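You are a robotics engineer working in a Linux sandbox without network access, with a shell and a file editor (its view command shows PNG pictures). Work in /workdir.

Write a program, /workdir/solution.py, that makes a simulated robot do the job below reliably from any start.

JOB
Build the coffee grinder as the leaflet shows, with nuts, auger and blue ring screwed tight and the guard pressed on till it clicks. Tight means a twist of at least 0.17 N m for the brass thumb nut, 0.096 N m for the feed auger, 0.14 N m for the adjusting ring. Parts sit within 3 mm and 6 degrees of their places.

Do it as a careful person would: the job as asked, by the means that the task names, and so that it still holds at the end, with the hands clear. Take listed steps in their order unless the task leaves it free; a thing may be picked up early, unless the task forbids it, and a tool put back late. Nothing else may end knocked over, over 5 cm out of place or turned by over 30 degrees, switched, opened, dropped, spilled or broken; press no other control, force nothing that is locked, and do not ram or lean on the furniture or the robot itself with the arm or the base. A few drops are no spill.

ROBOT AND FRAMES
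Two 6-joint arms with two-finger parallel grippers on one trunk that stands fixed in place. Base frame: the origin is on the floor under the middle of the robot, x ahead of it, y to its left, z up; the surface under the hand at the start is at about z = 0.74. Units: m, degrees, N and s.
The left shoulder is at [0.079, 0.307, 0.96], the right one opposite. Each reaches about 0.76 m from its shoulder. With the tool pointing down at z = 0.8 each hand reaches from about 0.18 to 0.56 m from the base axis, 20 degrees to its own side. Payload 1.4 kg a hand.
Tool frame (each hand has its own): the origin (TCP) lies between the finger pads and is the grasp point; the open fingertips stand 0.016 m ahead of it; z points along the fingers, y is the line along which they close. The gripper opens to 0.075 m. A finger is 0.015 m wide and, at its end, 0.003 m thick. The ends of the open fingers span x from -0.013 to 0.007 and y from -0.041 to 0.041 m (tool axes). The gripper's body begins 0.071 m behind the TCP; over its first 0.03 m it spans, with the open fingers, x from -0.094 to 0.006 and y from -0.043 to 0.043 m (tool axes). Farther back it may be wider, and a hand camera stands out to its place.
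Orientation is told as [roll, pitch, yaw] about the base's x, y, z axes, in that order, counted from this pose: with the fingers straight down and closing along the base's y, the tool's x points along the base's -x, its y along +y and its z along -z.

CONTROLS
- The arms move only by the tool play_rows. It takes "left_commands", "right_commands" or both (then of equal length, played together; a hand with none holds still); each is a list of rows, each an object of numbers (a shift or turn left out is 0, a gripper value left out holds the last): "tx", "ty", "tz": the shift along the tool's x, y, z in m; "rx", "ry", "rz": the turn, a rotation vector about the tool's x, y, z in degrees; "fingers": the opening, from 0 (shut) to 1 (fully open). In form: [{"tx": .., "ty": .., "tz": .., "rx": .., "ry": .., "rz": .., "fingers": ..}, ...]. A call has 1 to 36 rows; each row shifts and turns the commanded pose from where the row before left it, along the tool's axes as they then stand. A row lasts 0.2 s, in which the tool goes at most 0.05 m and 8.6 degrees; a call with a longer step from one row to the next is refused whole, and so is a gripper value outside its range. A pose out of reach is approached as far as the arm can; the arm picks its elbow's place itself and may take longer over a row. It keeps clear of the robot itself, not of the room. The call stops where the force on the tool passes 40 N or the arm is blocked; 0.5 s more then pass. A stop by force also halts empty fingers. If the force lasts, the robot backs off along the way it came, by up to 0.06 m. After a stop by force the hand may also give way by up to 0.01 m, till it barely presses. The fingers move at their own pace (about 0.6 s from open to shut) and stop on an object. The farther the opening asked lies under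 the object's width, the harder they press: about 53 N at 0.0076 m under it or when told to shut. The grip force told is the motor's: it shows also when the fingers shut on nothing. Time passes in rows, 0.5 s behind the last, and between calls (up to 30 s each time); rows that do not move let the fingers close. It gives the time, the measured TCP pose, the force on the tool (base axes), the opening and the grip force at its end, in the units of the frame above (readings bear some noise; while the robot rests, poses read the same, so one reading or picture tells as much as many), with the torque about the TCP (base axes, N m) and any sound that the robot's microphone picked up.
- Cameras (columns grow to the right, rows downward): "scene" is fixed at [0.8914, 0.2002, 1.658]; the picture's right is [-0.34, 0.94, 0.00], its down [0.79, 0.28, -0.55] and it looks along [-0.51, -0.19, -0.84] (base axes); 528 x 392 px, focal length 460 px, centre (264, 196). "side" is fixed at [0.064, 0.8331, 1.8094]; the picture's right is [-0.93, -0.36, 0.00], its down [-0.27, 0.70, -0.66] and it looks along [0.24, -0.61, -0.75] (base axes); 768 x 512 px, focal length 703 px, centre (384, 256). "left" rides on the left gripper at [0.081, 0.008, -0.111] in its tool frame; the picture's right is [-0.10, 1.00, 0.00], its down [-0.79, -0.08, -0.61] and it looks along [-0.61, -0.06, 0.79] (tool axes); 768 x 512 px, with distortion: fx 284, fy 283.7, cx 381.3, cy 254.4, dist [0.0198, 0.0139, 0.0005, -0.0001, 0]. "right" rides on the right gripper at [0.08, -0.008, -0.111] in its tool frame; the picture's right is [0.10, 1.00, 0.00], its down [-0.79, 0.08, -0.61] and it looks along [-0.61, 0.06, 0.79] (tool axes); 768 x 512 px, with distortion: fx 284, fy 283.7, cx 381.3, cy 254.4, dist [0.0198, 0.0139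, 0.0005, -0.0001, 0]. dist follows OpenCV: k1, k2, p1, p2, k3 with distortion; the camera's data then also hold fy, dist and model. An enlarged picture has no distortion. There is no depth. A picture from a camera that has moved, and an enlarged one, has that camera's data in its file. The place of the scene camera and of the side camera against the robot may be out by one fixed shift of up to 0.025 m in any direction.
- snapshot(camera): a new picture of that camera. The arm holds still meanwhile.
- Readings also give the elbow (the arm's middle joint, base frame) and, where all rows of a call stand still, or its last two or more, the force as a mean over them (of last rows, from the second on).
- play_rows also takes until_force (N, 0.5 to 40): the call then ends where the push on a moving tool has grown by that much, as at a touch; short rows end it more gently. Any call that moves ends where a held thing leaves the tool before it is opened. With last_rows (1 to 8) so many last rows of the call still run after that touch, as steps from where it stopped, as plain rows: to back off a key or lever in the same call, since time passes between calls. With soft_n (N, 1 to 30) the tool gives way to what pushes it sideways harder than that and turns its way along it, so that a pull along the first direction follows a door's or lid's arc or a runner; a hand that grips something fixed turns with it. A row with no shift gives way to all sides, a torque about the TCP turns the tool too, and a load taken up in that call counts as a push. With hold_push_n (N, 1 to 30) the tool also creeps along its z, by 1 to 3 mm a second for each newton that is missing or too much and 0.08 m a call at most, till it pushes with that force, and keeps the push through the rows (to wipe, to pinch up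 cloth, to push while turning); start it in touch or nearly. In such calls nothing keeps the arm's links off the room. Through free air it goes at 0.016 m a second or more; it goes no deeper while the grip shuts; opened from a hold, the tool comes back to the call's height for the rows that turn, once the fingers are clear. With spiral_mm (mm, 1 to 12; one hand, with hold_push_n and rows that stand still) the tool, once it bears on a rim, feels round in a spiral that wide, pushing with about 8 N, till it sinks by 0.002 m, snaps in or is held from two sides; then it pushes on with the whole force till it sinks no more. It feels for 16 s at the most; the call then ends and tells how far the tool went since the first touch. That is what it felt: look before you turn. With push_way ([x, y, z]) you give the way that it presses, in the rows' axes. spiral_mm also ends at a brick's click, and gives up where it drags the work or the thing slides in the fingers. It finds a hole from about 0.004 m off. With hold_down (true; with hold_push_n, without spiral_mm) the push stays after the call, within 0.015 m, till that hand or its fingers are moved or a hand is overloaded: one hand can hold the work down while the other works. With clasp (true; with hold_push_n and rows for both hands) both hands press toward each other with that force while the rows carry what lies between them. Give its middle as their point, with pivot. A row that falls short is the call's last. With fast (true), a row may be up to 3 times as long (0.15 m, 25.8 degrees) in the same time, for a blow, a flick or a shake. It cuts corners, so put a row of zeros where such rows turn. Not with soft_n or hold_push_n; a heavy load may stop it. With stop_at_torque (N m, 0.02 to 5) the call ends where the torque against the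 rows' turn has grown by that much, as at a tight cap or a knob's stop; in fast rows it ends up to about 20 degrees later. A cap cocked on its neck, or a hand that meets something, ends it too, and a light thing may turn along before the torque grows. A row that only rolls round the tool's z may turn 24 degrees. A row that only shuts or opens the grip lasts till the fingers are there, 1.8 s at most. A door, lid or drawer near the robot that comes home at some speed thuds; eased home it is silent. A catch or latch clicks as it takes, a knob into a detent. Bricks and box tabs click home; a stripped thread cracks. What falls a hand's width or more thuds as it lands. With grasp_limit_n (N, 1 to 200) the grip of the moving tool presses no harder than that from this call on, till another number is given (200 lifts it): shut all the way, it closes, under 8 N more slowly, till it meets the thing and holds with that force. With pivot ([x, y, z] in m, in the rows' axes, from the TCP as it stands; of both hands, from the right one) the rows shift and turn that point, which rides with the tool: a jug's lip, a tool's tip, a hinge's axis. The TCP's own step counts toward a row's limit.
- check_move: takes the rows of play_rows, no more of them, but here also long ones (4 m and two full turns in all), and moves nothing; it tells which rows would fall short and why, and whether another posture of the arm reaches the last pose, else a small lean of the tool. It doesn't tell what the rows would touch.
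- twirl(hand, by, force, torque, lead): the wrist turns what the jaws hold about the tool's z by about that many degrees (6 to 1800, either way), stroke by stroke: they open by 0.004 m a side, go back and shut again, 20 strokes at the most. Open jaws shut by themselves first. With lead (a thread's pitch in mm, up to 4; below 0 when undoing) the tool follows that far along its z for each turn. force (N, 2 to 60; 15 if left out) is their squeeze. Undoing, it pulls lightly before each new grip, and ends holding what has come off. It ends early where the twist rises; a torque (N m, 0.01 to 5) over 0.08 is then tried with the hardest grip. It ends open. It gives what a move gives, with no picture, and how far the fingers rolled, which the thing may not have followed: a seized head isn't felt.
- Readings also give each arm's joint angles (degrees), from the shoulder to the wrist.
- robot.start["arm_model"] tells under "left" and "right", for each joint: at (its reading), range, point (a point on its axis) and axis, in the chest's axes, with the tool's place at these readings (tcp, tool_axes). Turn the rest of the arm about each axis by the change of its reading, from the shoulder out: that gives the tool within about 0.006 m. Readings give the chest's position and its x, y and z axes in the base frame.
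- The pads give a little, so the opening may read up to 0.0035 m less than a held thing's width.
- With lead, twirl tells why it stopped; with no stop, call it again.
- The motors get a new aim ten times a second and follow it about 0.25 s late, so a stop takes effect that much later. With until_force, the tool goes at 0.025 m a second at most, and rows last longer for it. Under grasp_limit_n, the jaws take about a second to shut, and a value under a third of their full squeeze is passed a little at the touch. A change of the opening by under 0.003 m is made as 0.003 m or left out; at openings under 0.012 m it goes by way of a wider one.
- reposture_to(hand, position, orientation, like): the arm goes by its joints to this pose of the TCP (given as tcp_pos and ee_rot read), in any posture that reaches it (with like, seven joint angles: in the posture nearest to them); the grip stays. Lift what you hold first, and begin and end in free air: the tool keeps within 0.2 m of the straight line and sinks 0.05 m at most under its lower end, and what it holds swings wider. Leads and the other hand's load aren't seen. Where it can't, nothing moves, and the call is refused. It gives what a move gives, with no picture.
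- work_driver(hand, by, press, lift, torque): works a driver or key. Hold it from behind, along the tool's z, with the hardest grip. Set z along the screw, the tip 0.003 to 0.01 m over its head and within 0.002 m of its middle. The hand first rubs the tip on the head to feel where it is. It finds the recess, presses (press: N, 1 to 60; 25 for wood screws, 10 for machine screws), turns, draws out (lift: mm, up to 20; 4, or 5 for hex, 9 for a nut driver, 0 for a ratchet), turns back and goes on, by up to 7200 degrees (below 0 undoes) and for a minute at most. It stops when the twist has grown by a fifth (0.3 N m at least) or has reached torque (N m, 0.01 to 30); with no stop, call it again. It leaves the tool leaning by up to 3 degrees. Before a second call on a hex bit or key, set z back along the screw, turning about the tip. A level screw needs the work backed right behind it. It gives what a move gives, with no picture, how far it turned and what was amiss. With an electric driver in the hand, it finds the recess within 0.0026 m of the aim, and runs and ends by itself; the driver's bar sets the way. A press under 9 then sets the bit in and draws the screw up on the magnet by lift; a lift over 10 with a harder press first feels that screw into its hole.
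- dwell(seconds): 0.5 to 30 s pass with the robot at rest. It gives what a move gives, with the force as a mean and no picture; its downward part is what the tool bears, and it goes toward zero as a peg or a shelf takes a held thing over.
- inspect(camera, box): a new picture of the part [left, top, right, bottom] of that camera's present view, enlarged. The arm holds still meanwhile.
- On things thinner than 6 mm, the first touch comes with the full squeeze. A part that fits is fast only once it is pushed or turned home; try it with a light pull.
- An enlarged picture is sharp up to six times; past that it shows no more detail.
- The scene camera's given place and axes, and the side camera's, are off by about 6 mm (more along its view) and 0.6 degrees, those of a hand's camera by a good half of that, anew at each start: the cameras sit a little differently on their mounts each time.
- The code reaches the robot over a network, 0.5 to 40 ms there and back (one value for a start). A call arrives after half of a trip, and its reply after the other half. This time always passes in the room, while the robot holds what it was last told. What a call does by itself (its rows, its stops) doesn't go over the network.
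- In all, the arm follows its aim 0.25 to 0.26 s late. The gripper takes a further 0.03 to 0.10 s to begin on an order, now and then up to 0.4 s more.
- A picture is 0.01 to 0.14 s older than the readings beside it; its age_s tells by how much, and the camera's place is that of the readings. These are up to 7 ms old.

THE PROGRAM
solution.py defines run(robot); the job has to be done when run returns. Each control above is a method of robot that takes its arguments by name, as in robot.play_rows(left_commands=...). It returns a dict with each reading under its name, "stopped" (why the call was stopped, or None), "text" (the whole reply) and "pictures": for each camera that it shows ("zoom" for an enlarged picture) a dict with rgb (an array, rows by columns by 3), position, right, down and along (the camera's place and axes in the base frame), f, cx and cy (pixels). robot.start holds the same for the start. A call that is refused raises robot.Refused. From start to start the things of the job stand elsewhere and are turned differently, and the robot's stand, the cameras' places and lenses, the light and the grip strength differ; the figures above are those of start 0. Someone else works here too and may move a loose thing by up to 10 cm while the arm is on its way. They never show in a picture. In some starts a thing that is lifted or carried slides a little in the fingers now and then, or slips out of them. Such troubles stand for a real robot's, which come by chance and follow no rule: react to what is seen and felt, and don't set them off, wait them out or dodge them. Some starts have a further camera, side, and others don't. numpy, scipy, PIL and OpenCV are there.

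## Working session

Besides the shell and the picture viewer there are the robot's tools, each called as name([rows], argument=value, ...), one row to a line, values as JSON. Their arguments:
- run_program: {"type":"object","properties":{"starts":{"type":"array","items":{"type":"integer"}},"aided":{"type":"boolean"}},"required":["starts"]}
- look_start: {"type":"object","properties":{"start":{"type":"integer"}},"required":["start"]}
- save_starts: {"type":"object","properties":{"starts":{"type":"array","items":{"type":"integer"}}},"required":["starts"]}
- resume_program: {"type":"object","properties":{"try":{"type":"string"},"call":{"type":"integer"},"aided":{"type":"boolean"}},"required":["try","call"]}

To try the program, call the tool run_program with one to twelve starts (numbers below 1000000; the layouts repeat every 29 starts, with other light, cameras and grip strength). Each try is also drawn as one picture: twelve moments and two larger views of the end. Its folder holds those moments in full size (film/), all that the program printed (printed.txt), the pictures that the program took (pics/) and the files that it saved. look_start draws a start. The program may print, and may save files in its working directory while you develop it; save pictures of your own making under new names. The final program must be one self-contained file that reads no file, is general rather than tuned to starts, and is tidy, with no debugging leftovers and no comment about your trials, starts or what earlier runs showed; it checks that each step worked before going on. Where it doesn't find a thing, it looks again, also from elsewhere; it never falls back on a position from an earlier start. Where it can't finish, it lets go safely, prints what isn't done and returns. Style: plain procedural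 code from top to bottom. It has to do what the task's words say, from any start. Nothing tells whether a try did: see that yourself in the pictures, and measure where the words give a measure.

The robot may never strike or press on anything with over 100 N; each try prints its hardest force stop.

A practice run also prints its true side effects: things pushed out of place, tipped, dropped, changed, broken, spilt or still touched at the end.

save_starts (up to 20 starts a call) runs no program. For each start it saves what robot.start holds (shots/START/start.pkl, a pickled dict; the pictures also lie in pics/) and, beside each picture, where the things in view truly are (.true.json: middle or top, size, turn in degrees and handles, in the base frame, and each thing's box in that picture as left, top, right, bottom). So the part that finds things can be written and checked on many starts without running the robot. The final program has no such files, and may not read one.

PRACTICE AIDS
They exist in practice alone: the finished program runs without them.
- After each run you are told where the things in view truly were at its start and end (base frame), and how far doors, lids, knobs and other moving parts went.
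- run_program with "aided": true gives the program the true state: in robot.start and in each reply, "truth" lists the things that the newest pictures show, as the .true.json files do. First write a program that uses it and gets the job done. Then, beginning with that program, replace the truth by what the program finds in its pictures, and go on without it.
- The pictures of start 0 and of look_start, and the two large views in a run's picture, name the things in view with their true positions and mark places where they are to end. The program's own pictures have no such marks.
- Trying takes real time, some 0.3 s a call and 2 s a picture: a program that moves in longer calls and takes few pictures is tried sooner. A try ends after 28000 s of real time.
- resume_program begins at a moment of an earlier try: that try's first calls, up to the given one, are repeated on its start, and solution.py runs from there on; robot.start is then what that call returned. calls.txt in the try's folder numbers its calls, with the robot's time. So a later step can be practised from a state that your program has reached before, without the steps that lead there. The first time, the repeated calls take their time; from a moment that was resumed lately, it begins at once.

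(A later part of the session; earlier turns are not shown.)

```bash
cd /workdir; cat src/50_plan.py
```

```text
# ---------------------------------------------------------------- getting about

def things():
    held = [arm.held for arm in job.arms]
    return [item for item in job.things if item not in held]


def other(arm):
    return job.arms[arm is job.arms[0]]


def floor_under(points):
    """The height of the tallest thing within a finger's length of each point, the robot's own stand included."""
    floor = np.maximum(BOARD + 20 * MM, 0.84 - 6 * np.maximum(points[..., 0] - 0.15, 0))
    for item in things():
        top = (item.kind.hull[::5] @ item.pose[2, :3]).max() + item.pose[2, 3]
        floor = np.maximum(floor, top - 2 * np.maximum(flat_length(points - centre_of(item)) - item.kind.radius - 0.03, 0))
    return floor


def hand_points(arm, pose):
    points = gripper_corners(arm.opening)
    if arm.held:
        points = np.concatenate([points, carried(arm.held.grasp, arm.held.kind.hull[::15])])
    return carried(pose, points)


def headroom(arm, pose):
    points = hand_points(arm, pose)
    return np.min(points[:, 2] - floor_under(points))


def arm_points(arm, joints):
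    pose, points, _ = chain(arm, joints)
    return np.concatenate([hand_points(arm, pose), points[3:], [(points[2] + points[3]) / 2]])


def arms_apart(arm, joints, rival_joints):
    return np.linalg.norm(arm_points(arm, joints)[:, None] - arm_points(other(arm), rival_joints), axis=-1).min()


def park(arm):
    travel(arm, tool_pose([0.25, arm.side * 0.42, 0.95], 0), polite=False, pace=2)


def travel(arm, goal, opening=None, polite=True, pace=1):
    """Goes to a pose by the joints. The shoulder raises the hand over all that lies between, the elbow keeps it off the trunk."""
    start, end = true_joints(arm), nearest_joints(arm, [goal])[0]
    path = np.linspace(start, end, 9)
    for joints in path:
        for _ in range(20):
            pose, points, _ = chain(arm, joints)
            missing = 18 * MM - headroom(arm, pose)
            if missing > 2 * MM:
                joints[1] -= missing / flat_length(pose[:3, 3] - points[1])
            elif off_trunk(arm, pose) < 8 * MM:
                joints[2:4] += [-2 * DEG, 2 * DEG * (joints[3] < 75 * DEG)]
            else:
                break
    if polite and min(arms_apart(arm, joints, true_joints(other(arm))) for joints in [*path, end]) < 0.09:
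        park(other(arm))
    follow(arm, [*path, end], opening, learn=True, pace=pace)


def descend_to(arm, goal, opening=None):
    """Travels to a pose that lies among other things, the last of the way straight down."""
    missing = 18 * MM - headroom(arm, goal)
    travel(arm, shifted(goal, UP * missing * (missing > 6 * MM)), opening, pace=2 - 0.5 * bool(arm.held))
    if missing > 6 * MM:
        follow(arm, nearest_joints(arm, [shifted(goal, UP * height) for height in np.linspace(missing, 0, 5)[1:]]), learn=True)


def viewpoints(arm, point, yaw, distances, leans):
    """Poses with the fingers pointing at point, first those most nearly along yaw (from the arm's own bearing)."""
    for distance in distances:
        for share in (1, 0.7, 0.4, 0):
            for lean in leans:
                pose = tool_pose(point, bearing(arm, point) + share * yaw, lean * DEG) @ frame(None, -UP * distance)
                if postures(arm, pose)[1] > 0 and headroom(arm, pose) > 10 * MM:
                    yield pose


def viewpoint(arm, point, yaw, distance):
    for pose in viewpoints(arm, point, yaw, distance + np.array([0, 0.04, 0.09]), (20, 30, 10, 40, 0, 50, -10)):
        return pose
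    raise Failed("the %s hand finds no place to look from" % arm.name)


# ---------------------------------------------------------------- choosing grasps

SPINS = np.arange(0, 360, 5) * DEG
LEANS = np.arange(-180, 180, 5) * DEG
GRASP_TURNS = np.array([[tool_pose([0, 0, 0], spin, lean) for lean in LEANS] for spin in SPINS])
BITES = (7 * MM, 5 * MM, 3 * MM, 1.5 * MM)
SPARE = 9 * MM
HOVER = 5 * MM


def grasp_table(kind):
    """Tool poses in a part's axes by grip, spin and lean, and how little each is liked; the grips' widths."""
    table, widths, dislike = [], [], []
    for rank, grip in enumerate(kind.grips):
        askew = np.abs(GRASP_TURNS[..., 1, 1]) * (rank in kind.flat_grips)
        for bite in BITES:
            table.append(GRASP_TURNS.copy())
            table[-1][..., :3, 3] = grip[:3] - GRASP_TURNS[..., :3, 2] * (TIP - bite)
            widths.append(grip[3])
            dislike.append(2 * min(rank, 2) + 4 * MM / bite + 30 * askew)
    return np.array(table), widths, np.array(dislike)


def strain(arm, poses, width, rise, margin=0.0):
    """What it costs to stand at each pose and to rise from it; infinite where that can't be done."""
    cost = np.full(poses.shape[:-2], np.inf)
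    down = poses[..., 2, 2] < -0.4
    poses = poses[down]
    lowest = (poses[:, 2, :3] @ gripper_corners(width + SPARE).T + poses[:, 2, 3:]
             - np.tile([0, 0, 2, 8, 8, 8, 8, 8, 8, 8], 2) * MM).min(1)
    joints, room = postures(arm, poses)
    room = np.minimum(room, postures(arm, frame(None, UP * rise) @ poses)[1]) - margin
    lowest -= np.where(beside_boards(poses[:, :3, 3] + poses[:, :3, 2] * TIP) < -6 * MM, BOARD, TABLE)
    lean = np.arccos(np.clip(-poses[:, 2, 2], -1, 1))
    own = (lean / (30 * DEG)) ** 2 + (lean / (12 * DEG) - 1.8).clip(0, 1.6) ** 2 + ((joints[:, 4] - np.pi / 2) / (25 * DEG)) ** 2
    own += (joints[:, 5] / (80 * DEG)) ** 2 + 1.5 * np.exp(-room.clip(0) / (8 * DEG)) + 0.8 * poses[:, 2, 0]
    own += np.exp(-lowest.clip(0) / (2 * MM)) + 8 * (lowest < 0.5 * MM)
    cost[down] = np.where((room > 0) & (lowest > -0.7 * MM), own, np.inf)
    return cost


def cloud_near(point, skip):
    clouds = [carried(item.pose, item.kind.hull) for item in things() + job.fittings
              if item is not skip and flat_length(centre_of(item) - point) < 0.16 + item.kind.radius]
    rim = grid(point - 0.05, point + 0.05, 3 * MM, BOARD - 1 * MM).reshape(-1, 3)
    rim = rim[np.abs(beside_boards(rim) + 4 * MM) < 4 * MM]
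    cloud = np.concatenate(clouds + [rim, job.clutter[flat_length(job.clutter - point) < 0.16], [UP * 9]])
    return cloud[(flat_length(cloud - point) < 0.06) | (np.arange(len(cloud)) % 3 == 0)]


def room_at(pose, opening, cloud):
    return clearance([gripper(pose, opening)], cloud).min()


def cramp(pose, width, cloud, own):
    """What the nearness of other things adds to a pick's cost."""
    room = np.inf
    for rise, spare in ((0, SPARE), (0, 2 * MM), (8 * MM, SPARE), (22 * MM, SPARE)):
        at = shifted(pose, UP * rise)
        room = min(room, room_at(at, width + spare, own) + (1 if rise or spare == SPARE else 4) * MM)
        if room > 1.5 * MM:
            room = min(room, room_at(at, width + spare, cloud))
        if room < 1.5 * MM:
            return np.inf
    return 3 * np.exp(-(room - 1.5 * MM) / (1.5 * MM))


def stop_height(pose, width, cloud, most):
    """How far above its seat a part has to be let go for the fingers to keep clear."""
    def clear(stop):
        return all(room_at(shifted(pose, UP * (stop + rise)), width + spare, cloud) > 1 * MM
                   for rise, spare in ((0, 5 * MM), (0, 0), (6 * MM, 5 * MM), (20 * MM, 5 * MM)))

    if clear(0):
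        return 0.0
    if most <= 0 or not clear(most):
        return np.inf
    low, high = 0.0, most
    while high - low > 0.7 * MM:
        low, high = (low, (low + high) / 2) if clear((low + high) / 2) else ((low + high) / 2, high)
    return high


def plan_with(arm, item, goal, entry, slants, bound):
    """The arm's best way to take a thing to goal, which it may reach turned as its folds allow, and slanted."""
    kind, folds = item.kind, item.kind.folds or len(SPINS)
    table, widths, dislike = grasp_table(kind)
    picks, places = item.pose @ table, goal @ table
    pick = np.array([strain(arm, poses, width, 30 * MM) for poses, width in zip(picks, widths)]) + dislike
    if not np.isfinite(pick).any():
        return None
    place = np.array([strain(arm, poses, width, entry + 20 * MM, 3 * DEG) for poses, width in zip(places, widths)])
    for bad_arm, bad in item.refused:
        if bad_arm is arm:
            pick += 4 * (dot(picks[..., :3, 0], bad[:3, 0]) > 0.94)
    own, around, there = carried(item.pose, kind.hull), cloud_near(centre_of(item), item), cloud_near(goal[:3, 3], item)
    picked, stops, best = set(), {}, None
    for _ in range(1500):
        best_pick, best_place = [costs.reshape(len(table), folds, -1, len(LEANS)).min(1) for costs in (pick, place)]
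        total = np.array([best_pick + np.roll(best_place, -step, 2) + step ** 2 / 2 for step in slants])
        which, grip, spin, lean = np.unravel_index(total.argmin(), total.shape)
        if total.min() >= bound:
            break
        period, end_lean = len(SPINS) // folds, (lean + slants[which]) % len(LEANS)
        start = grip, spin + period * pick[grip, spin::period, lean].argmin(), lean
        end = grip, spin + period * place[grip, spin::period, end_lean].argmin(), end_lean
        before = pick[start] + place[end]
        if start not in picked:
            picked.add(start)
            pick[start] += cramp(picks[start], widths[grip], around, own)
        if end not in stops and np.isfinite(pick[start]):
            stops[end] = stop_height(places[end], widths[grip], there, entry - 3 * MM)
            place[end] += 1.2 * np.sqrt(stops[end] / (20 * MM))
        cost = total.min() + pick[start] + place[end] - before
        if cost < bound:
            bound = cost - 0.8
            best = Record(arm=arm, cost=cost, pick=picks[start], place=places[end], width=widths[grip],
                          stop=stops[end], grasp=inverse(table[start]))
    return best


def plan(item, goal, entry=0.0, slants=(0,)):
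    best = None
    for arm in sorted(job.arms, key=lambda arm: span(arm, centre_of(item))):
        if max(span(arm, centre_of(item)), span(arm, goal[:3, 3])) < 0.7 + item.kind.radius / 2:
            best = plan_with(arm, item, goal, entry, slants, best.cost if best else np.inf) or best
    return best


def cheapest(ways):
    return min(filter(None, ways), key=lambda way: way.cost, default=None)


def plan_move(item, goal):
    """The best way to set a part down at goal. One that is tipped on the way may be let go aslant, a spring on either end."""
    home, ways = item.pose, []
    tipped = abs(slant(home) - slant(goal)) > 30 * DEG
    for flip in (0, np.pi) if tipped and item.kind is SPRING else (0,):
        item.pose = home @ turned(np.eye(4), [flip, 0, 0], item.kind.middle)
        ways.append(plan(item, goal, slants=range(-4, 5) if tipped else (0,)))
    item.pose = home
    return cheapest(ways)


def free_room(skip, zone=None):
    """A map of the distance to the nearest other thing, and one of the distance to a step or the edge of the work area."""
    taken = np.zeros(job.table.shape, bool) if zone is None else zone.copy()
    for item in things() + job.fittings:
        if item is not skip:
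            taken[cell_of(carried(item.pose, item.kind.hull))] = True
    beside = beside_boards(job.cells)
    even = (beside < 0) | ((beside > 4 * MM) & between_boards(job.cells) & (cv2.erode(job.table, np.ones((25, 25))) > 0))
    return [cv2.distanceTransform(np.uint8(mask), cv2.DIST_L2, 5) * 4 * MM for mask in (~taken, even)]


def cell_of(points):
    index = np.int32(np.rint((points - job.cells[0, 0])[..., :2] / (4 * MM)))
    return tuple(np.moveaxis(np.clip(index, 0, np.array(job.table.shape) - 1), -1, 0))


def free_places(item, turns, nearest, zone):
    """Poses, turned as given, in which a part could be set down: handy for either hand or for both."""
    kind, cells = item.kind, job.cells[::2, ::2].reshape(-1, 3)
    gap, even = free_room(item, zone)
    cells = cells[(gap[cell_of(cells)] > 14 * MM) & (even[cell_of(cells)] > 10 * MM) & (cells[:, 0] > nearest - 0.04)]
    spans = [np.maximum(flat_length(cells - arm.square[0]), nearest) for arm in job.arms]
    poses = []
    for rotation in turns:
        hull = (kind.hull - kind.middle) @ rotation.T
        foot = hull[hull[:, 2] < hull[:, 2].min() + 0.5 * MM]
        room = gap[cell_of(cells[:, None] + hull[::len(hull) // 60 + 1])].min(1)
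        fits = (room > 11 * MM) & (even[cell_of(cells[:, None] + foot[::len(foot) // 30 + 1])].min(1) > 7 * MM)
        dislike = 2.5 * np.maximum(30 * MM - room, 0) + 0.1 * flat_length(cells - centre_of(item))
        for k in {np.argmin(np.where(fits, cost + dislike, np.inf)) for cost in (*spans, np.maximum(*spans))}:
            if fits[k]:
                middle = np.array([*cells[k, :2], ground_height(cells[k]) - hull[:, 2].min()])
                poses.append(frame(rotation, middle - rotation @ kind.middle))
    return poses


def plan_staging(item, number, bound, zone=None):
    """The best way to set a part down somewhere else first, if all in all that costs less than bound.
    One that can't be stood up from where it lies is laid down more handily."""
    kind, home, best = item.kind, item.pose, None
    fallen, yaws = slant(home) > 30 * DEG, [turn(UP * yaw * DEG) for yaw in range(0, 360, 45)]
    standing = free_places(item, yaws[:{0: 1, 1: 8, 3: 3}[kind.folds]], 0.45 if fallen else 0.34, zone)
    lying = free_places(item, [yaw @ turn([0, np.pi / 2, 0]) for yaw in yaws], 0.34, zone) if fallen else []
    for places in (standing, lying):
        options = []
        for pose in places:
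            item.pose = pose
            if places is lying:
                onward = cheapest(plan_move(item, goal) for goal in standing)
            else:
                onward = plan(item, seat_of(kind, number), kind.entry) if zone is None else None
            options.append((onward.cost if onward else 30 + 10 * min(span(arm, pose[:3, 3]) for arm in job.arms), pose))
        item.pose = home
        for onward, pose in sorted(options, key=lambda option: option[0]):
            way = plan_move(item, pose) if onward + 1.5 < bound else None
            if way and onward + 1 + 0.3 * way.cost < bound:
                bound, best = onward + 1 + 0.3 * way.cost, way
        if np.isfinite(bound):
            break
    return best
```

```bash
cd /workdir; python3 dev/ov.py 3 1 '031_start182/ov/1454_*.jpg' '031_start182/ov/1465_*.jpg' '031_start182/ov/1468_*.jpg' '031_start182/ov/1471_*.jpg' '031_start182/ov/1476_*.jpg'; cat dev/ov.py; python3 -c "
from PIL import Image; print(Image.open('/workdir/pics/v.png').size)"
```

```text
import sys,glob,cv2,numpy as np
sys.path.insert(0,'/workdir/dev')
from vis0 import mosaic
# ov.py cols scale pattern...
F=[f for p in sys.argv[3:] for f in sorted(glob.glob('/workdir/runs/'+p))]
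ims=[cv2.imread(f)[...,::-1].copy() for f in F]
for i,f in zip(ims,F): cv2.putText(i,f.split('runs/')[1].replace('ov/',''),(5,28),0,0.9,(255,255,0),2)
mosaic(ims,int(sys.argv[1]),'v',float(sys.argv[2]))
(4608, 1024)
```

```bash
cd /workdir; rm -f pics/v.png; python3 dev/ov.py 1 0.75 '031_start182/ov/1454_*.jpg' '031_start182/ov/1465_*.jpg' '031_start182/ov/1471_*.jpg' '031_start182/ov/1476_*.jpg'
```

```text
(no output)
```

View /workdir/pics/v.png

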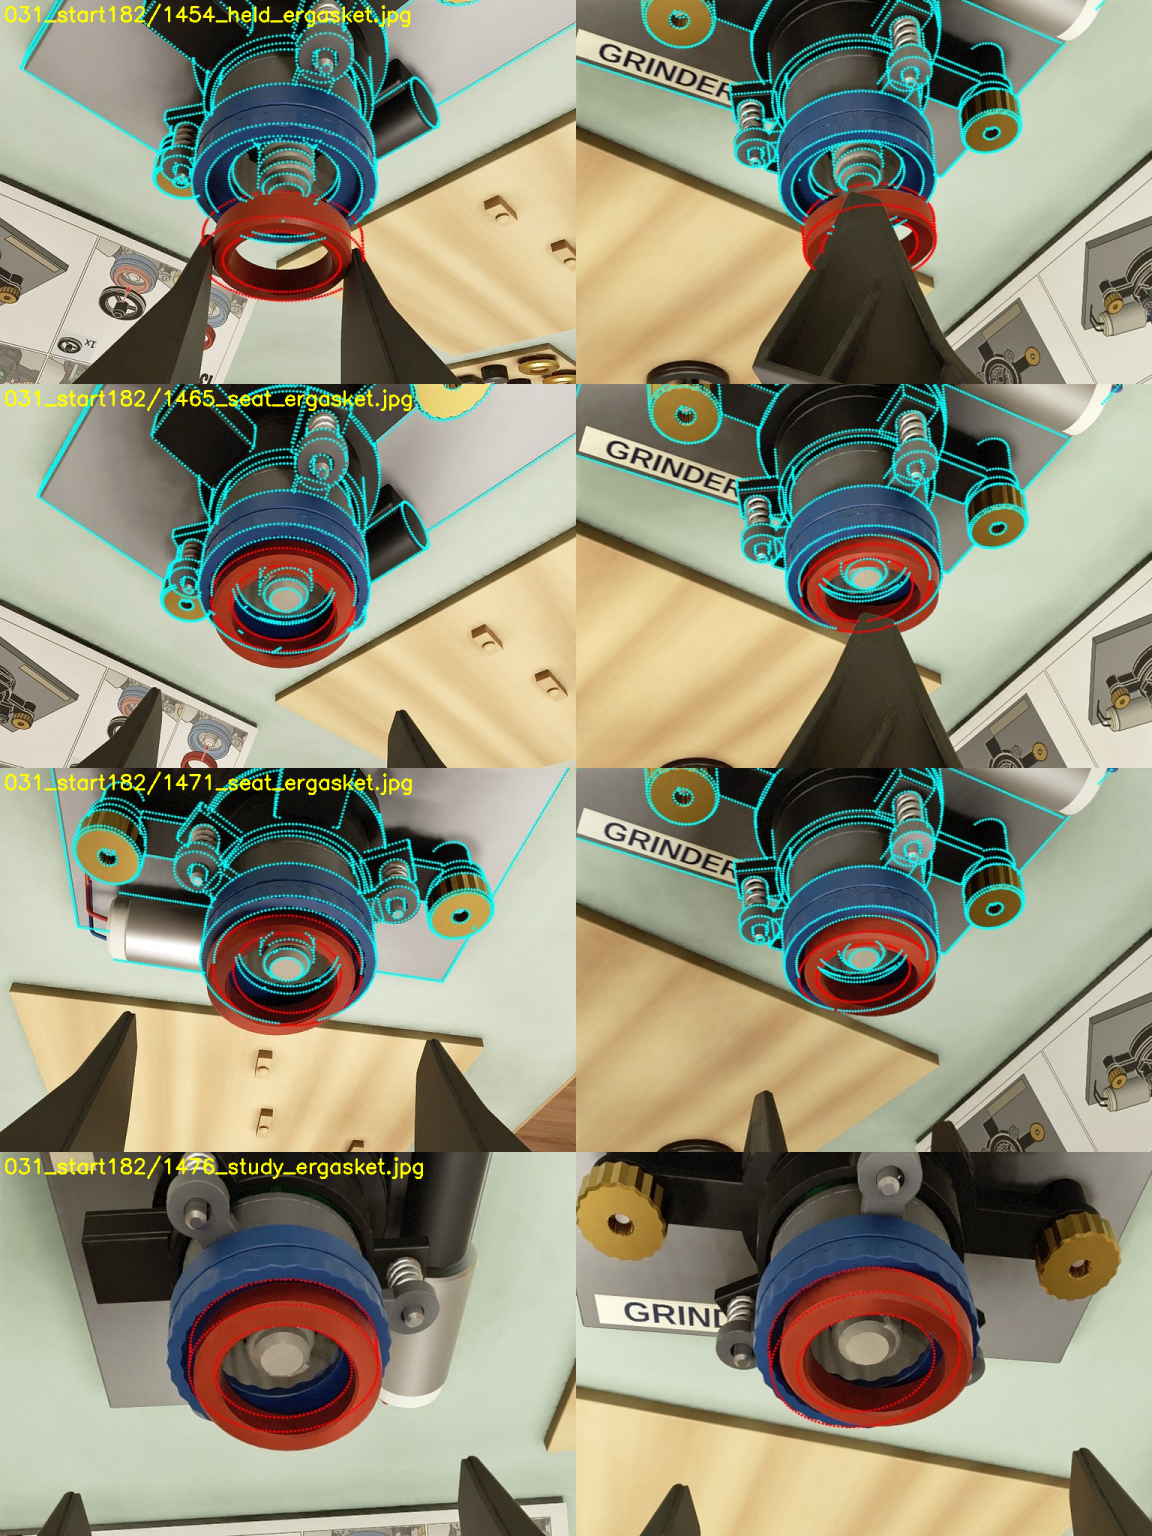

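```bash
cd /workdir; cat src/42_find.py
```

```text
# ---------------------------------------------------------------- finding things

def thing(kind, pose):
    return Record(kind=kind, pose=pose, seat=None, refused=[], score=0.0, rating=0.0)


def parts_of(kind):
    return [item for item in job.things if item.kind is kind]


def built():
    return [item for item in job.things if item.seat is not None]


def loose():
    return [item for item in job.things if item.seat is None]


def move_base(pose):
    for item in built():
        item.pose = pose @ item.seat


def centre_of(item):
    return carried(item.pose, item.kind.middle)


def extent(kind):
    return np.hypot(kind.radius, kind.height / 2)


def ground_height(points):
    """The height of the table, the boards or the base's plate under points, with the boards' edges smoothed."""
    flat = np.asarray(points) * [1, 1, 0] + UP * (TABLE + BOARD) / 2
    inside = [np.min(TRAY.solids[0].half[:2] - np.abs(carried(inverse(board.pose), flat)[..., :2]), -1)
              for board in job.boards]
    on_plate = np.all(np.abs(carried(inverse(job.base.pose), flat)[..., :2]) < BASE.solids[0].half[:2], -1)
    on_board = np.clip(0.5 + np.max(inside + [flat[..., 0] * 0 - 1], 0) / (12 * MM), 0, 1)
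    return TABLE + np.maximum((BOARD - TABLE) * on_board, 12 * MM * on_plate)


def open_pixels(view):
    if not hasattr(view, "open"):
        view.open = 1 - cv2.dilate(hand_shadow(view, view), np.ones((7, 7), np.uint8))
    return view.open


def steepest(views, points, count, values):
    """For each point, what values(view) holds at it in the views that look down on it best."""
    costs, found = [], []
    for view in views:
        pixels, way = pixels_of(view, points), points - view.pose[:3, 3]
        seen = (sample(open_pixels(view), pixels) > 0) & (way @ view.pose[:3, 2] > 0)
        costs.append(np.where(seen, dot(way, way) / np.abs(way[..., 2]), np.inf).astype(np.float32))
        found.append(sample(values(view), pixels) * seen[..., None])
    return np.take_along_axis(np.array(found), np.argsort(costs, 0)[:count, ..., None], 0)


def views_on(views, point, radius, count):
    """The views that show the surroundings of a point best."""
    ring = point + np.array([level(angle) for angle in np.arange(8) * np.pi / 4] + [UP * 0]) * radius
    costs = []
    for view in views:
        way = point - view.pose[:3, 3]
        seen = np.mean(sample(open_pixels(view), pixels_of(view, ring)[None]) > 0) * (way @ view.pose[:3, 2] > 0)
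        costs.append(dot(way, way) / abs(way[2]) / max(seen, 1e-3) ** 2)
    return [views[k] for k in np.argsort(costs)[:count] if costs[k] < 2]


def grid(low, high, step, height):
    x, y = np.meshgrid(np.arange(low[0], high[0], step), np.arange(low[1], high[1], step), indexing="ij")
    return np.dstack([x, y, x * 0 + height])


def tint(rgb):
    """Brightness, and red and blue against green, as logarithms."""
    return cv2.transform(cv2.log(rgb + np.float32(12)), np.array([[0, 1, 0], [1, -1, 0], [0, -1, 1.0]]))


def map_ground(views):
    """Learns each camera's colour of the table, and finds the table's outline, the two boards and what stands beside them."""
    cells = grid((0.14, -0.62), (0.84, 0.72), 4 * MM, BOARD)
    for arm in job.arms:
        colours = tint(steepest([view for view in views if view.arm is arm], cells, 1, lambda view: view.rgb)[0])
        colours = colours[(colours[..., 0] > 4.3) & (np.abs(cells[..., 1] - arm.side * 0.2) < 0.3)]
        arm.table = np.median(colours[colours[:, 1] < np.percentile(colours[:, 1], 10) + 0.12], 0)
    colours = steepest(views, cells, 1, lambda view: tint(view.rgb) - view.arm.table)[0]
    green = np.float32((np.abs(colours[..., 1]) < 0.1) & (np.abs(colours[..., 2]) < 0.15) & (colours[..., 0] > -1))
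    wood = np.float32((colours[..., 1] > 0.12) & (colours[..., 2] < -0.12))
    shape, scores = grid((-0.2, -0.2), (0.2, 0.2), 4 * MM, 0) + [2 * MM, 2 * MM, 0], []
    yaws = np.arange(-30, 31, 2) * DEG
    for yaw in yaws:
        out = np.max(np.abs(shape @ turn(UP * yaw))[..., :2] - TRAY.solids[0].half[:2], -1)
        inner, outer = np.float32((out < 0) & (out > -0.04)), np.float32((out > 0) & (out < 0.025))
        scores.append(cv2.filter2D(wood, -1, inner / inner.sum()) + cv2.filter2D(green, -1, outer / outer.sum()))
    scores, job.boards = np.array(scores), []
    for _ in range(2):
        k, i, j = np.unravel_index(scores.argmax(), scores.shape)
        scores[:, :, np.abs(cells[0, :, 1] - cells[i, j, 1]) < 0.3] = 0
        pose = frame(turn(UP * yaws[k]), [*cells[i, j, :2], TABLE])
        found = fit(TRAY.solids, pose, views_on(views, pose[:3, 3], 0.12, 6), 0.22, (3, 1.5), LYING_FLAT)
        job.boards.append(thing(TRAY, found.pose))
    job.boards.sort(key=lambda board: board.pose[1, 3])
    bare = cv2.morphologyEx(np.uint8(green + (ground_height(cells) > TABLE) > 0), cv2.MORPH_OPEN, np.ones((4, 4)))
    border = max(cv2.findContours(bare, cv2.RETR_EXTERNAL, cv2.CHAIN_APPROX_SIMPLE)[0], key=cv2.contourArea)
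    job.cells, job.table = cells, cv2.fillConvexPoly(0 * bare, cv2.convexHull(border), 1)
    foreign = cv2.morphologyEx(np.uint8((job.table > bare) & ~between_boards(cells)), cv2.MORPH_OPEN, np.ones((11, 11)))
    job.foreign = (foreign > 0) & (beside_boards(cells) > 0.02)
    depth = cv2.distanceTransform(foreign, cv2.DIST_L2, 5) * 4 * MM
    job.clutter = (cells + UP * np.minimum(depth - 5 * MM, 22 * MM)[..., None])[job.foreign]


def looks(view):
    """For each pixel: its tint against the table's, and how much more than plain ground or a straight edge it shows."""
    xx, xy, yy = cv2.split(cv2.GaussianBlur(slopes_of(view.rgb), (0, 0), 4))
    corners = np.sqrt(np.maximum((xx + yy) / 2 - cv2.magnitude((xx - yy) / 2, xy), 0))
    return np.dstack([tint(view.rgb) - view.arm.table, corners])


def chart(views, low, high):
    """What the pictures agree on, over the ground between two corners."""
    cells = grid(low, high, 3 * MM, 0)
    cells[..., 2] = ground_height(cells)
    values = np.median(steepest(views, cells + UP * 7 * MM, 3, looks), 0)
    return Record(cells=cells, colour=values[..., :3], busy=np.minimum(values[..., 3], 0.04), views=views)


def colour_gap(kind, colour):
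    return (((colour - kind.colour) / [0.4, 0.13, 0.17]) ** 2).sum(-1)


def likely_spots(kind, ground, allowed, count):
    blur = np.clip(0.6 * kind.radius, 4 * MM, 25 * MM) / (3 * MM)
    alike = np.float32(np.exp(-0.5 * colour_gap(kind, ground.colour)) * allowed)
    likely = cv2.GaussianBlur(alike, (0, 0), blur) * cv2.GaussianBlur(np.float32(ground.busy * allowed), (0, 0), blur) ** 2
    peaks = (likely == cv2.dilate(likely, np.ones((7, 7)))) & (likely > 0.01 * likely.max())
    return ground.cells[peaks][np.argsort(-likely[peaks])[:count]]


def resting_turns(kind):
    steps = {0: 1, 1: 40, 3: 12}[kind.folds]
    turns = [turn(UP * k * 2 * np.pi / steps / max(kind.folds, 1)) for k in range(steps)]
    for tilt in kind.tilts:
        steps = int(16 * np.sin(tilt * DEG) ** 0.7) or 1
        turns += [turn(level(k * 2 * np.pi / steps) * tilt * DEG) for k in range(steps)]
    return turns


def rough_outline(kind, eye, spacing):
    """The outline as from about that direction, kept for further use."""
    rise = round(angle_between(eye, UP) / (8 * DEG))
    side = round(heading(eye) / (30 * DEG)) % 12 if kind.folds else 0
    if (rise, side, spacing) not in kind.outlines:
        eye_at = kind.middle + turn(UP * side * 30 * DEG) @ turn([0, rise * 8 * DEG, 0]) @ UP * 0.28
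        kind.outlines[rise, side, spacing] = np.array(outline(kind.solids, eye_at, spacing))
    return kind.outlines[rise, side, spacing] @ turn(UP * (0 if kind.folds else -heading(eye)))


def edge_patches(views, centre, radius, grain):
    """Patches that tell, for eight directions, how surely such an edge runs near each pixel."""
    parts = [part for part in (patch(view, centre, radius, grain) for view in views) if part]
    for part in parts:
        maps = []
        for angle in np.arange(8) * np.pi / 8:
            strength = edge_strength(part.slopes, np.float32(np.cos(angle)), np.float32(np.sin(angle)))
            clear = cv2.dilate(strength ** 2 / (strength ** 2 + 0.03 ** 2), np.ones((2, 2)))
            clear = cv2.GaussianBlur(clear, (0, 0), 0.8) - 0.5 * cv2.GaussianBlur(clear, (0, 0), 5)
            maps.append(np.where(part.free > 0, clear, np.float32(0.05)))
        part.maps, part.grain = np.array(maps), grain
    return parts


def agreement(part, points, ways, moves):
    """How well edges lie on those of a patch, for each of some shifts in pixels."""
    pixels, normals = projected_edges(part, points, ways)
    bins = np.int32(np.rint(np.arctan2(normals[:, 1], normals[:, 0]) / (np.pi / 8))) % 8
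    strides = [1, part.free.shape[1]]
    spots = np.int32(np.rint(pixels)) @ strides + bins * part.free.size
    return part.maps.take(spots[:, None] + moves @ strides, mode="clip").mean(0)


def scan(kind, parts, centre, radius):
    """Slides the kind's outline over the ground round centre. Gives (score, pose) for each way that it may lie."""
    if not parts:
        return []
    places = grid(centre - radius, centre + radius + 1e-6, 1.5 * parts[0].grain, 0).reshape(-1, 3)
    places[:, 2] = TABLE if kind.name == BASE.name else ground_height(places)
    places = np.concatenate([places + UP * rise * MM for rise in ((0, 7) if kind in (WASHER, PADDLE, CONE) else (0,))])
    moves = [np.int32(np.rint(pixels_of(part, places + kind.middle) - pixels_of(part, centre + kind.middle)))
             for part in parts]
    found = []
    for rotation in resting_turns(kind):
        origin = -(kind.hull @ rotation[2]).min() * UP - (rotation @ kind.middle) * [1, 1, 0]
        pose, total = frame(rotation, centre + origin), 0
        for part, move in zip(parts, moves):
            eye = carried(inverse(pose), part.pose[:3, 3]) - kind.middle
            points, ways = rough_outline(kind, eye, max(2 * MM, round(kind.radius / 6, 3)))
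            total = total + agreement(part, carried(pose, points), ways @ rotation.T, move)
        found.append((total.max() / len(parts), frame(rotation, places[total.argmax()] + origin)))
    return sorted(found, key=lambda pair: -pair[0])


def slid(solids, pose, view, centre, radius, reach, cover=()):
    """The pose shifted across the line of sight to where a picture bears it out best."""
    grain = reach / 12
    for part in edge_patches([view], centre, radius + reach, grain):
        points, ways = outline(solids, carried(inverse(pose), view.pose[:3, 3]), 4 * grain, placed(cover, inverse(pose)))
        points, ways = carried(pose, points), ways @ pose[:3, :3].T
        seen = sample(part.free, pixels_of(part, points)[None])[0] > 0 if len(points) else []
        if np.any(seen):
            moves = np.mgrid[-12:13, -12:13].reshape(2, -1).T
            move = moves[np.argmax(agreement(part, points[seen], ways[seen], moves) - 2e-4 * dot(moves, moves))]
            depth = (centre - view.pose[:3, 3]) @ view.pose[:3, 2]
            return shifted(pose, view.pose[:3, :2] @ move * depth / part.f)
    return pose


def colour_of(kind, pose, views):
    """A part's brightness, redness and blueness against those of the table."""
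    inside = (kind.hull[::3] + kind.hull[::3][::-1] * 0.1) / 1.1
    inside = carried(pose, inside[clearance(kind.solids, inside) < 0])
    colours = []
    for view in views:
        pixels = pixels_of(view, inside)[None]
        colours.append((tint(sample(view.rgb, pixels)) - view.arm.table)[sample(open_pixels(view), pixels) > 0])
    return np.median(np.concatenate(colours + [np.zeros((1, 3))]), 0)


def rating(kind, found, views):
    """How well a fit's edges and colour bear the kind out."""
    return found.score - min(0.025 * colour_gap(kind, colour_of(kind, found.pose, views)), 0.3)


def best_fit(kind, poses, views, grains, spread, cover=(), slack=0.35 * MM):
    """Fits from each of the poses, a coil also turned, and refines the best at the finest grain."""
    radius = extent(kind) + kind.height / 2
    starts = [pose @ frame(turn(UP * spin)) for pose in poses for spin in kind.spins]
    if len(starts) == 1:
        return fit(kind.solids, starts[0], views, radius, grains, spread, cover, slack)
    best = max((fit(kind.solids, pose, views, radius, grains[:-1], spread, cover, slack) for pose in starts),
               key=lambda guess: guess.score)
    return fit(kind.solids, best.pose, views, radius, grains[-2:], spread, cover, slack, best.shifts)


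def refit(kind, pose, views, grains):
    return best_fit(kind, [pose], views, grains, LYING_ANYHOW if kind.tilts else LYING_FLAT)


def guesses(kind, views, spots, count):
    """Fits of the kind near the spots, the best first."""
    reach, scans = min(0.7 * kind.radius, 20 * MM) + 6 * MM, []
    grain = np.clip(kind.radius / 25, 1.2 * MM, 2.4 * MM)
    for spot in spots:
        near = views_on(views, spot, kind.radius, 4)
        for score, pose in scan(kind, edge_patches(near, spot, reach + extent(kind), grain), spot, reach)[:1]:
            scans.append((rating(kind, Record(score=score, pose=pose), near), pose, near))
    found = []
    for _, pose, near in sorted(scans, key=lambda entry: -entry[0])[:count]:
        found.append(refit(kind, pose, near, (grain / MM, grain / MM / 1.5)))
        found[-1].rating = rating(kind, found[-1], near)
    return sorted(found, key=lambda guess: -guess.rating)


def covered(item, points, margin):
    """Whether the ground at the points lies under a thing or close to it."""
    if item.kind.folds:
        solids = placed(item.kind.solids, item.pose)
        gaps = [clearance(solids, points + UP * rise * MM) for rise in (2, 15, 23)]
        return (np.min(gaps, 0) < margin) | (flat_length(points - item.pose[:3, 3]) < 25 * MM)
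    return flat_length(points - centre_of(item)) < item.kind.radius + margin


def beside_boards(points):
    return np.min([np.max(np.abs(carried(inverse(board.pose), points)[..., :2]) - TRAY.solids[0].half[:2], -1)
                   for board in job.boards], 0)


def between_boards(points):
    right, left = [board.pose[:3, 3] for board in job.boards]
    return (dot(points - right, left - right) > 0) & (dot(points - left, left - right) < 0)


def find_base(views, spots, reach):
    """Finds the base, with what is built on it, round some spots."""
    whole = kind(BASE.name, BASE.colour, [solid for item in built() for solid in placed(item.kind.solids, item.seat)], folds=1)
    scans = []
    for spot in spots:
        scans += scan(whole, edge_patches(views_on(views, spot, 0.06, 4), spot, 0.125 + reach, 3 * MM), spot, reach)[:3]
    found = [fit(whole.solids, frame(pose[:3, :3], [*pose[:2, 3], TABLE]), views_on(views, pose[:3, 3], 0.06, 4), 0.16, (3, 2), LYING_FLAT)
             for _, pose in sorted(scans, key=lambda pair: -pair[0])[:5]]
    if not found:
        raise Failed("the base isn't found")
    move_base(max(found, key=lambda guess: guess.score).pose)
    job.base_lost = False


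def find_parts(views, kinds):
    """Looks for the parts that are missing: on and round the boards, and round the places where any were lost."""
    ground = chart(views, (0.16, -0.6), (0.8, 0.68))
    off = np.abs(ground.cells - np.mean([board.pose[:3, 3] for board in job.boards], 0))
    allowed = (beside_boards(ground.cells) < 0.05) | ((off[..., 0] < 0.19) & (off[..., 1] < 0.2))
    possible = (job.table > job.foreign)[cell_of(ground.cells)]
    for item in job.things:
        allowed &= ~covered(item, ground.cells, 4 * MM)
        possible &= ~covered(item, ground.cells, 1 * MM)
    rests = [centre_of(item) for item in job.fittings if item.kind is REST]
    for kind in kinds:
        lost = [centre_of(item) for item in job.lost if item.kind is kind]
        area = np.any([flat_length(ground.cells - centre) < 0.07 * (1 + len(lost)) for centre in lost] + [allowed], 0) & possible
        wanted = len(kind.seats) - len(parts_of(kind))
        spots = likely_spots(kind, ground, area, int(np.clip(0.3 / kind.radius, 6, 18)) + 4 * len(lost)) if wanted else []
        found = guesses(kind, views, spots, wanted + 2 + len(lost))
        for guess in found:
            guess.rating -= 0.08 * (kind is SPRING and slant(guess.pose) > 45 * DEG)
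            guess.rating -= 0.12 * sum(flat_length(carried(guess.pose, kind.middle) - centre) < 12 * MM for centre in lost + rests)
        for guess in sorted(found, key=lambda guess: -guess.rating):
            item = thing(kind, guess.pose)
            under = np.array([*centre_of(item)[:2], max(ground_height(centre_of(item)) + 1 * MM, BOARD)])
            if wanted and not any(covered(other, under, 2 * MM) for other in job.things):
                job.things.append(item)
                item.rating = guess.rating
                allowed &= ~covered(item, ground.cells, 4 * MM)
                wanted -= 1


def landmarks(item, views):
    """The middle of a thing that lies flat, put at its true height, and the rays on which the pictures show it."""
    kind, radius = item.kind, extent(item.kind) + item.kind.height / 2
    near = [view for view in views_on(views, centre_of(item), kind.radius / 2, 9) if norm(view.pose[:3, 3] - centre_of(item)) < 0.42]
    found = fit(kind.solids, item.pose, near, radius, (1.2, 0.8), LYING_FLAT, slack=0.8 * MM)
    point, sightings = carried(found.pose, kind.middle), []
    for k, shift in found.shifts.items():
        view = near[k]
        part = patch(view, found.pose[:3, 3], radius, 0.7 * MM)
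        part.shift = shift
        own = fit_level(kind.solids, found.pose, [part], 0.7 * MM, [1e-6] * 6, slack=2 * MM, windows=(1.5, 1, 1))
        if own.score > 0.4 and own.count > 30:
            ray = (point - view.pose[:3, 3]) @ view.pose[:3, :3] + [*own.shifts[0], 0]
            sightings.append(([other is view for other in views].index(True), unit(ray)))
    foot = TABLE if kind is BASE else ground_height(point) + (7 * MM if kind in (WASHER, PADDLE) else 0)
    return [(np.array([*point[:2], foot + kind.height / 2]), sightings)] if len(sightings) > 2 else []


def recalibrate(views, pairs):
    """Takes the things found so far as landmarks, and finds them again with the better geometry."""
    marks = [mark for item in job.things if slant(item.pose) < 4 * DEG
             and (item is job.base or beside_boards(centre_of(item)) < 0) for mark in landmarks(item, views)]
    items = job.boards + job.things
    nearest = [views_on(views, centre_of(item), item.kind.radius / 2, 5) for item in items]
    before = [[inverse(view.pose) @ item.pose for view in near] for item, near in zip(items, nearest)]
    calibrate(views, pairs, marks)
    for item, near, poses in zip(items, nearest, before):
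        place = np.mean([(view.pose @ pose)[:3, 3] for view, pose in zip(near, poses)], 0)
        if slant(item.pose) < 4 * DEG:
            place[2] = TABLE if item.kind in (BASE, TRAY) else ground_height(place) + 7 * MM * (item.kind in (WASHER, PADDLE))
            item.pose = frame(turn(UP * heading(item.pose[:, 0])), place)
        item.pose = refit(item.kind, frame(item.pose[:3, :3], place), near, (2.5, 1.5, 1)).pose
```

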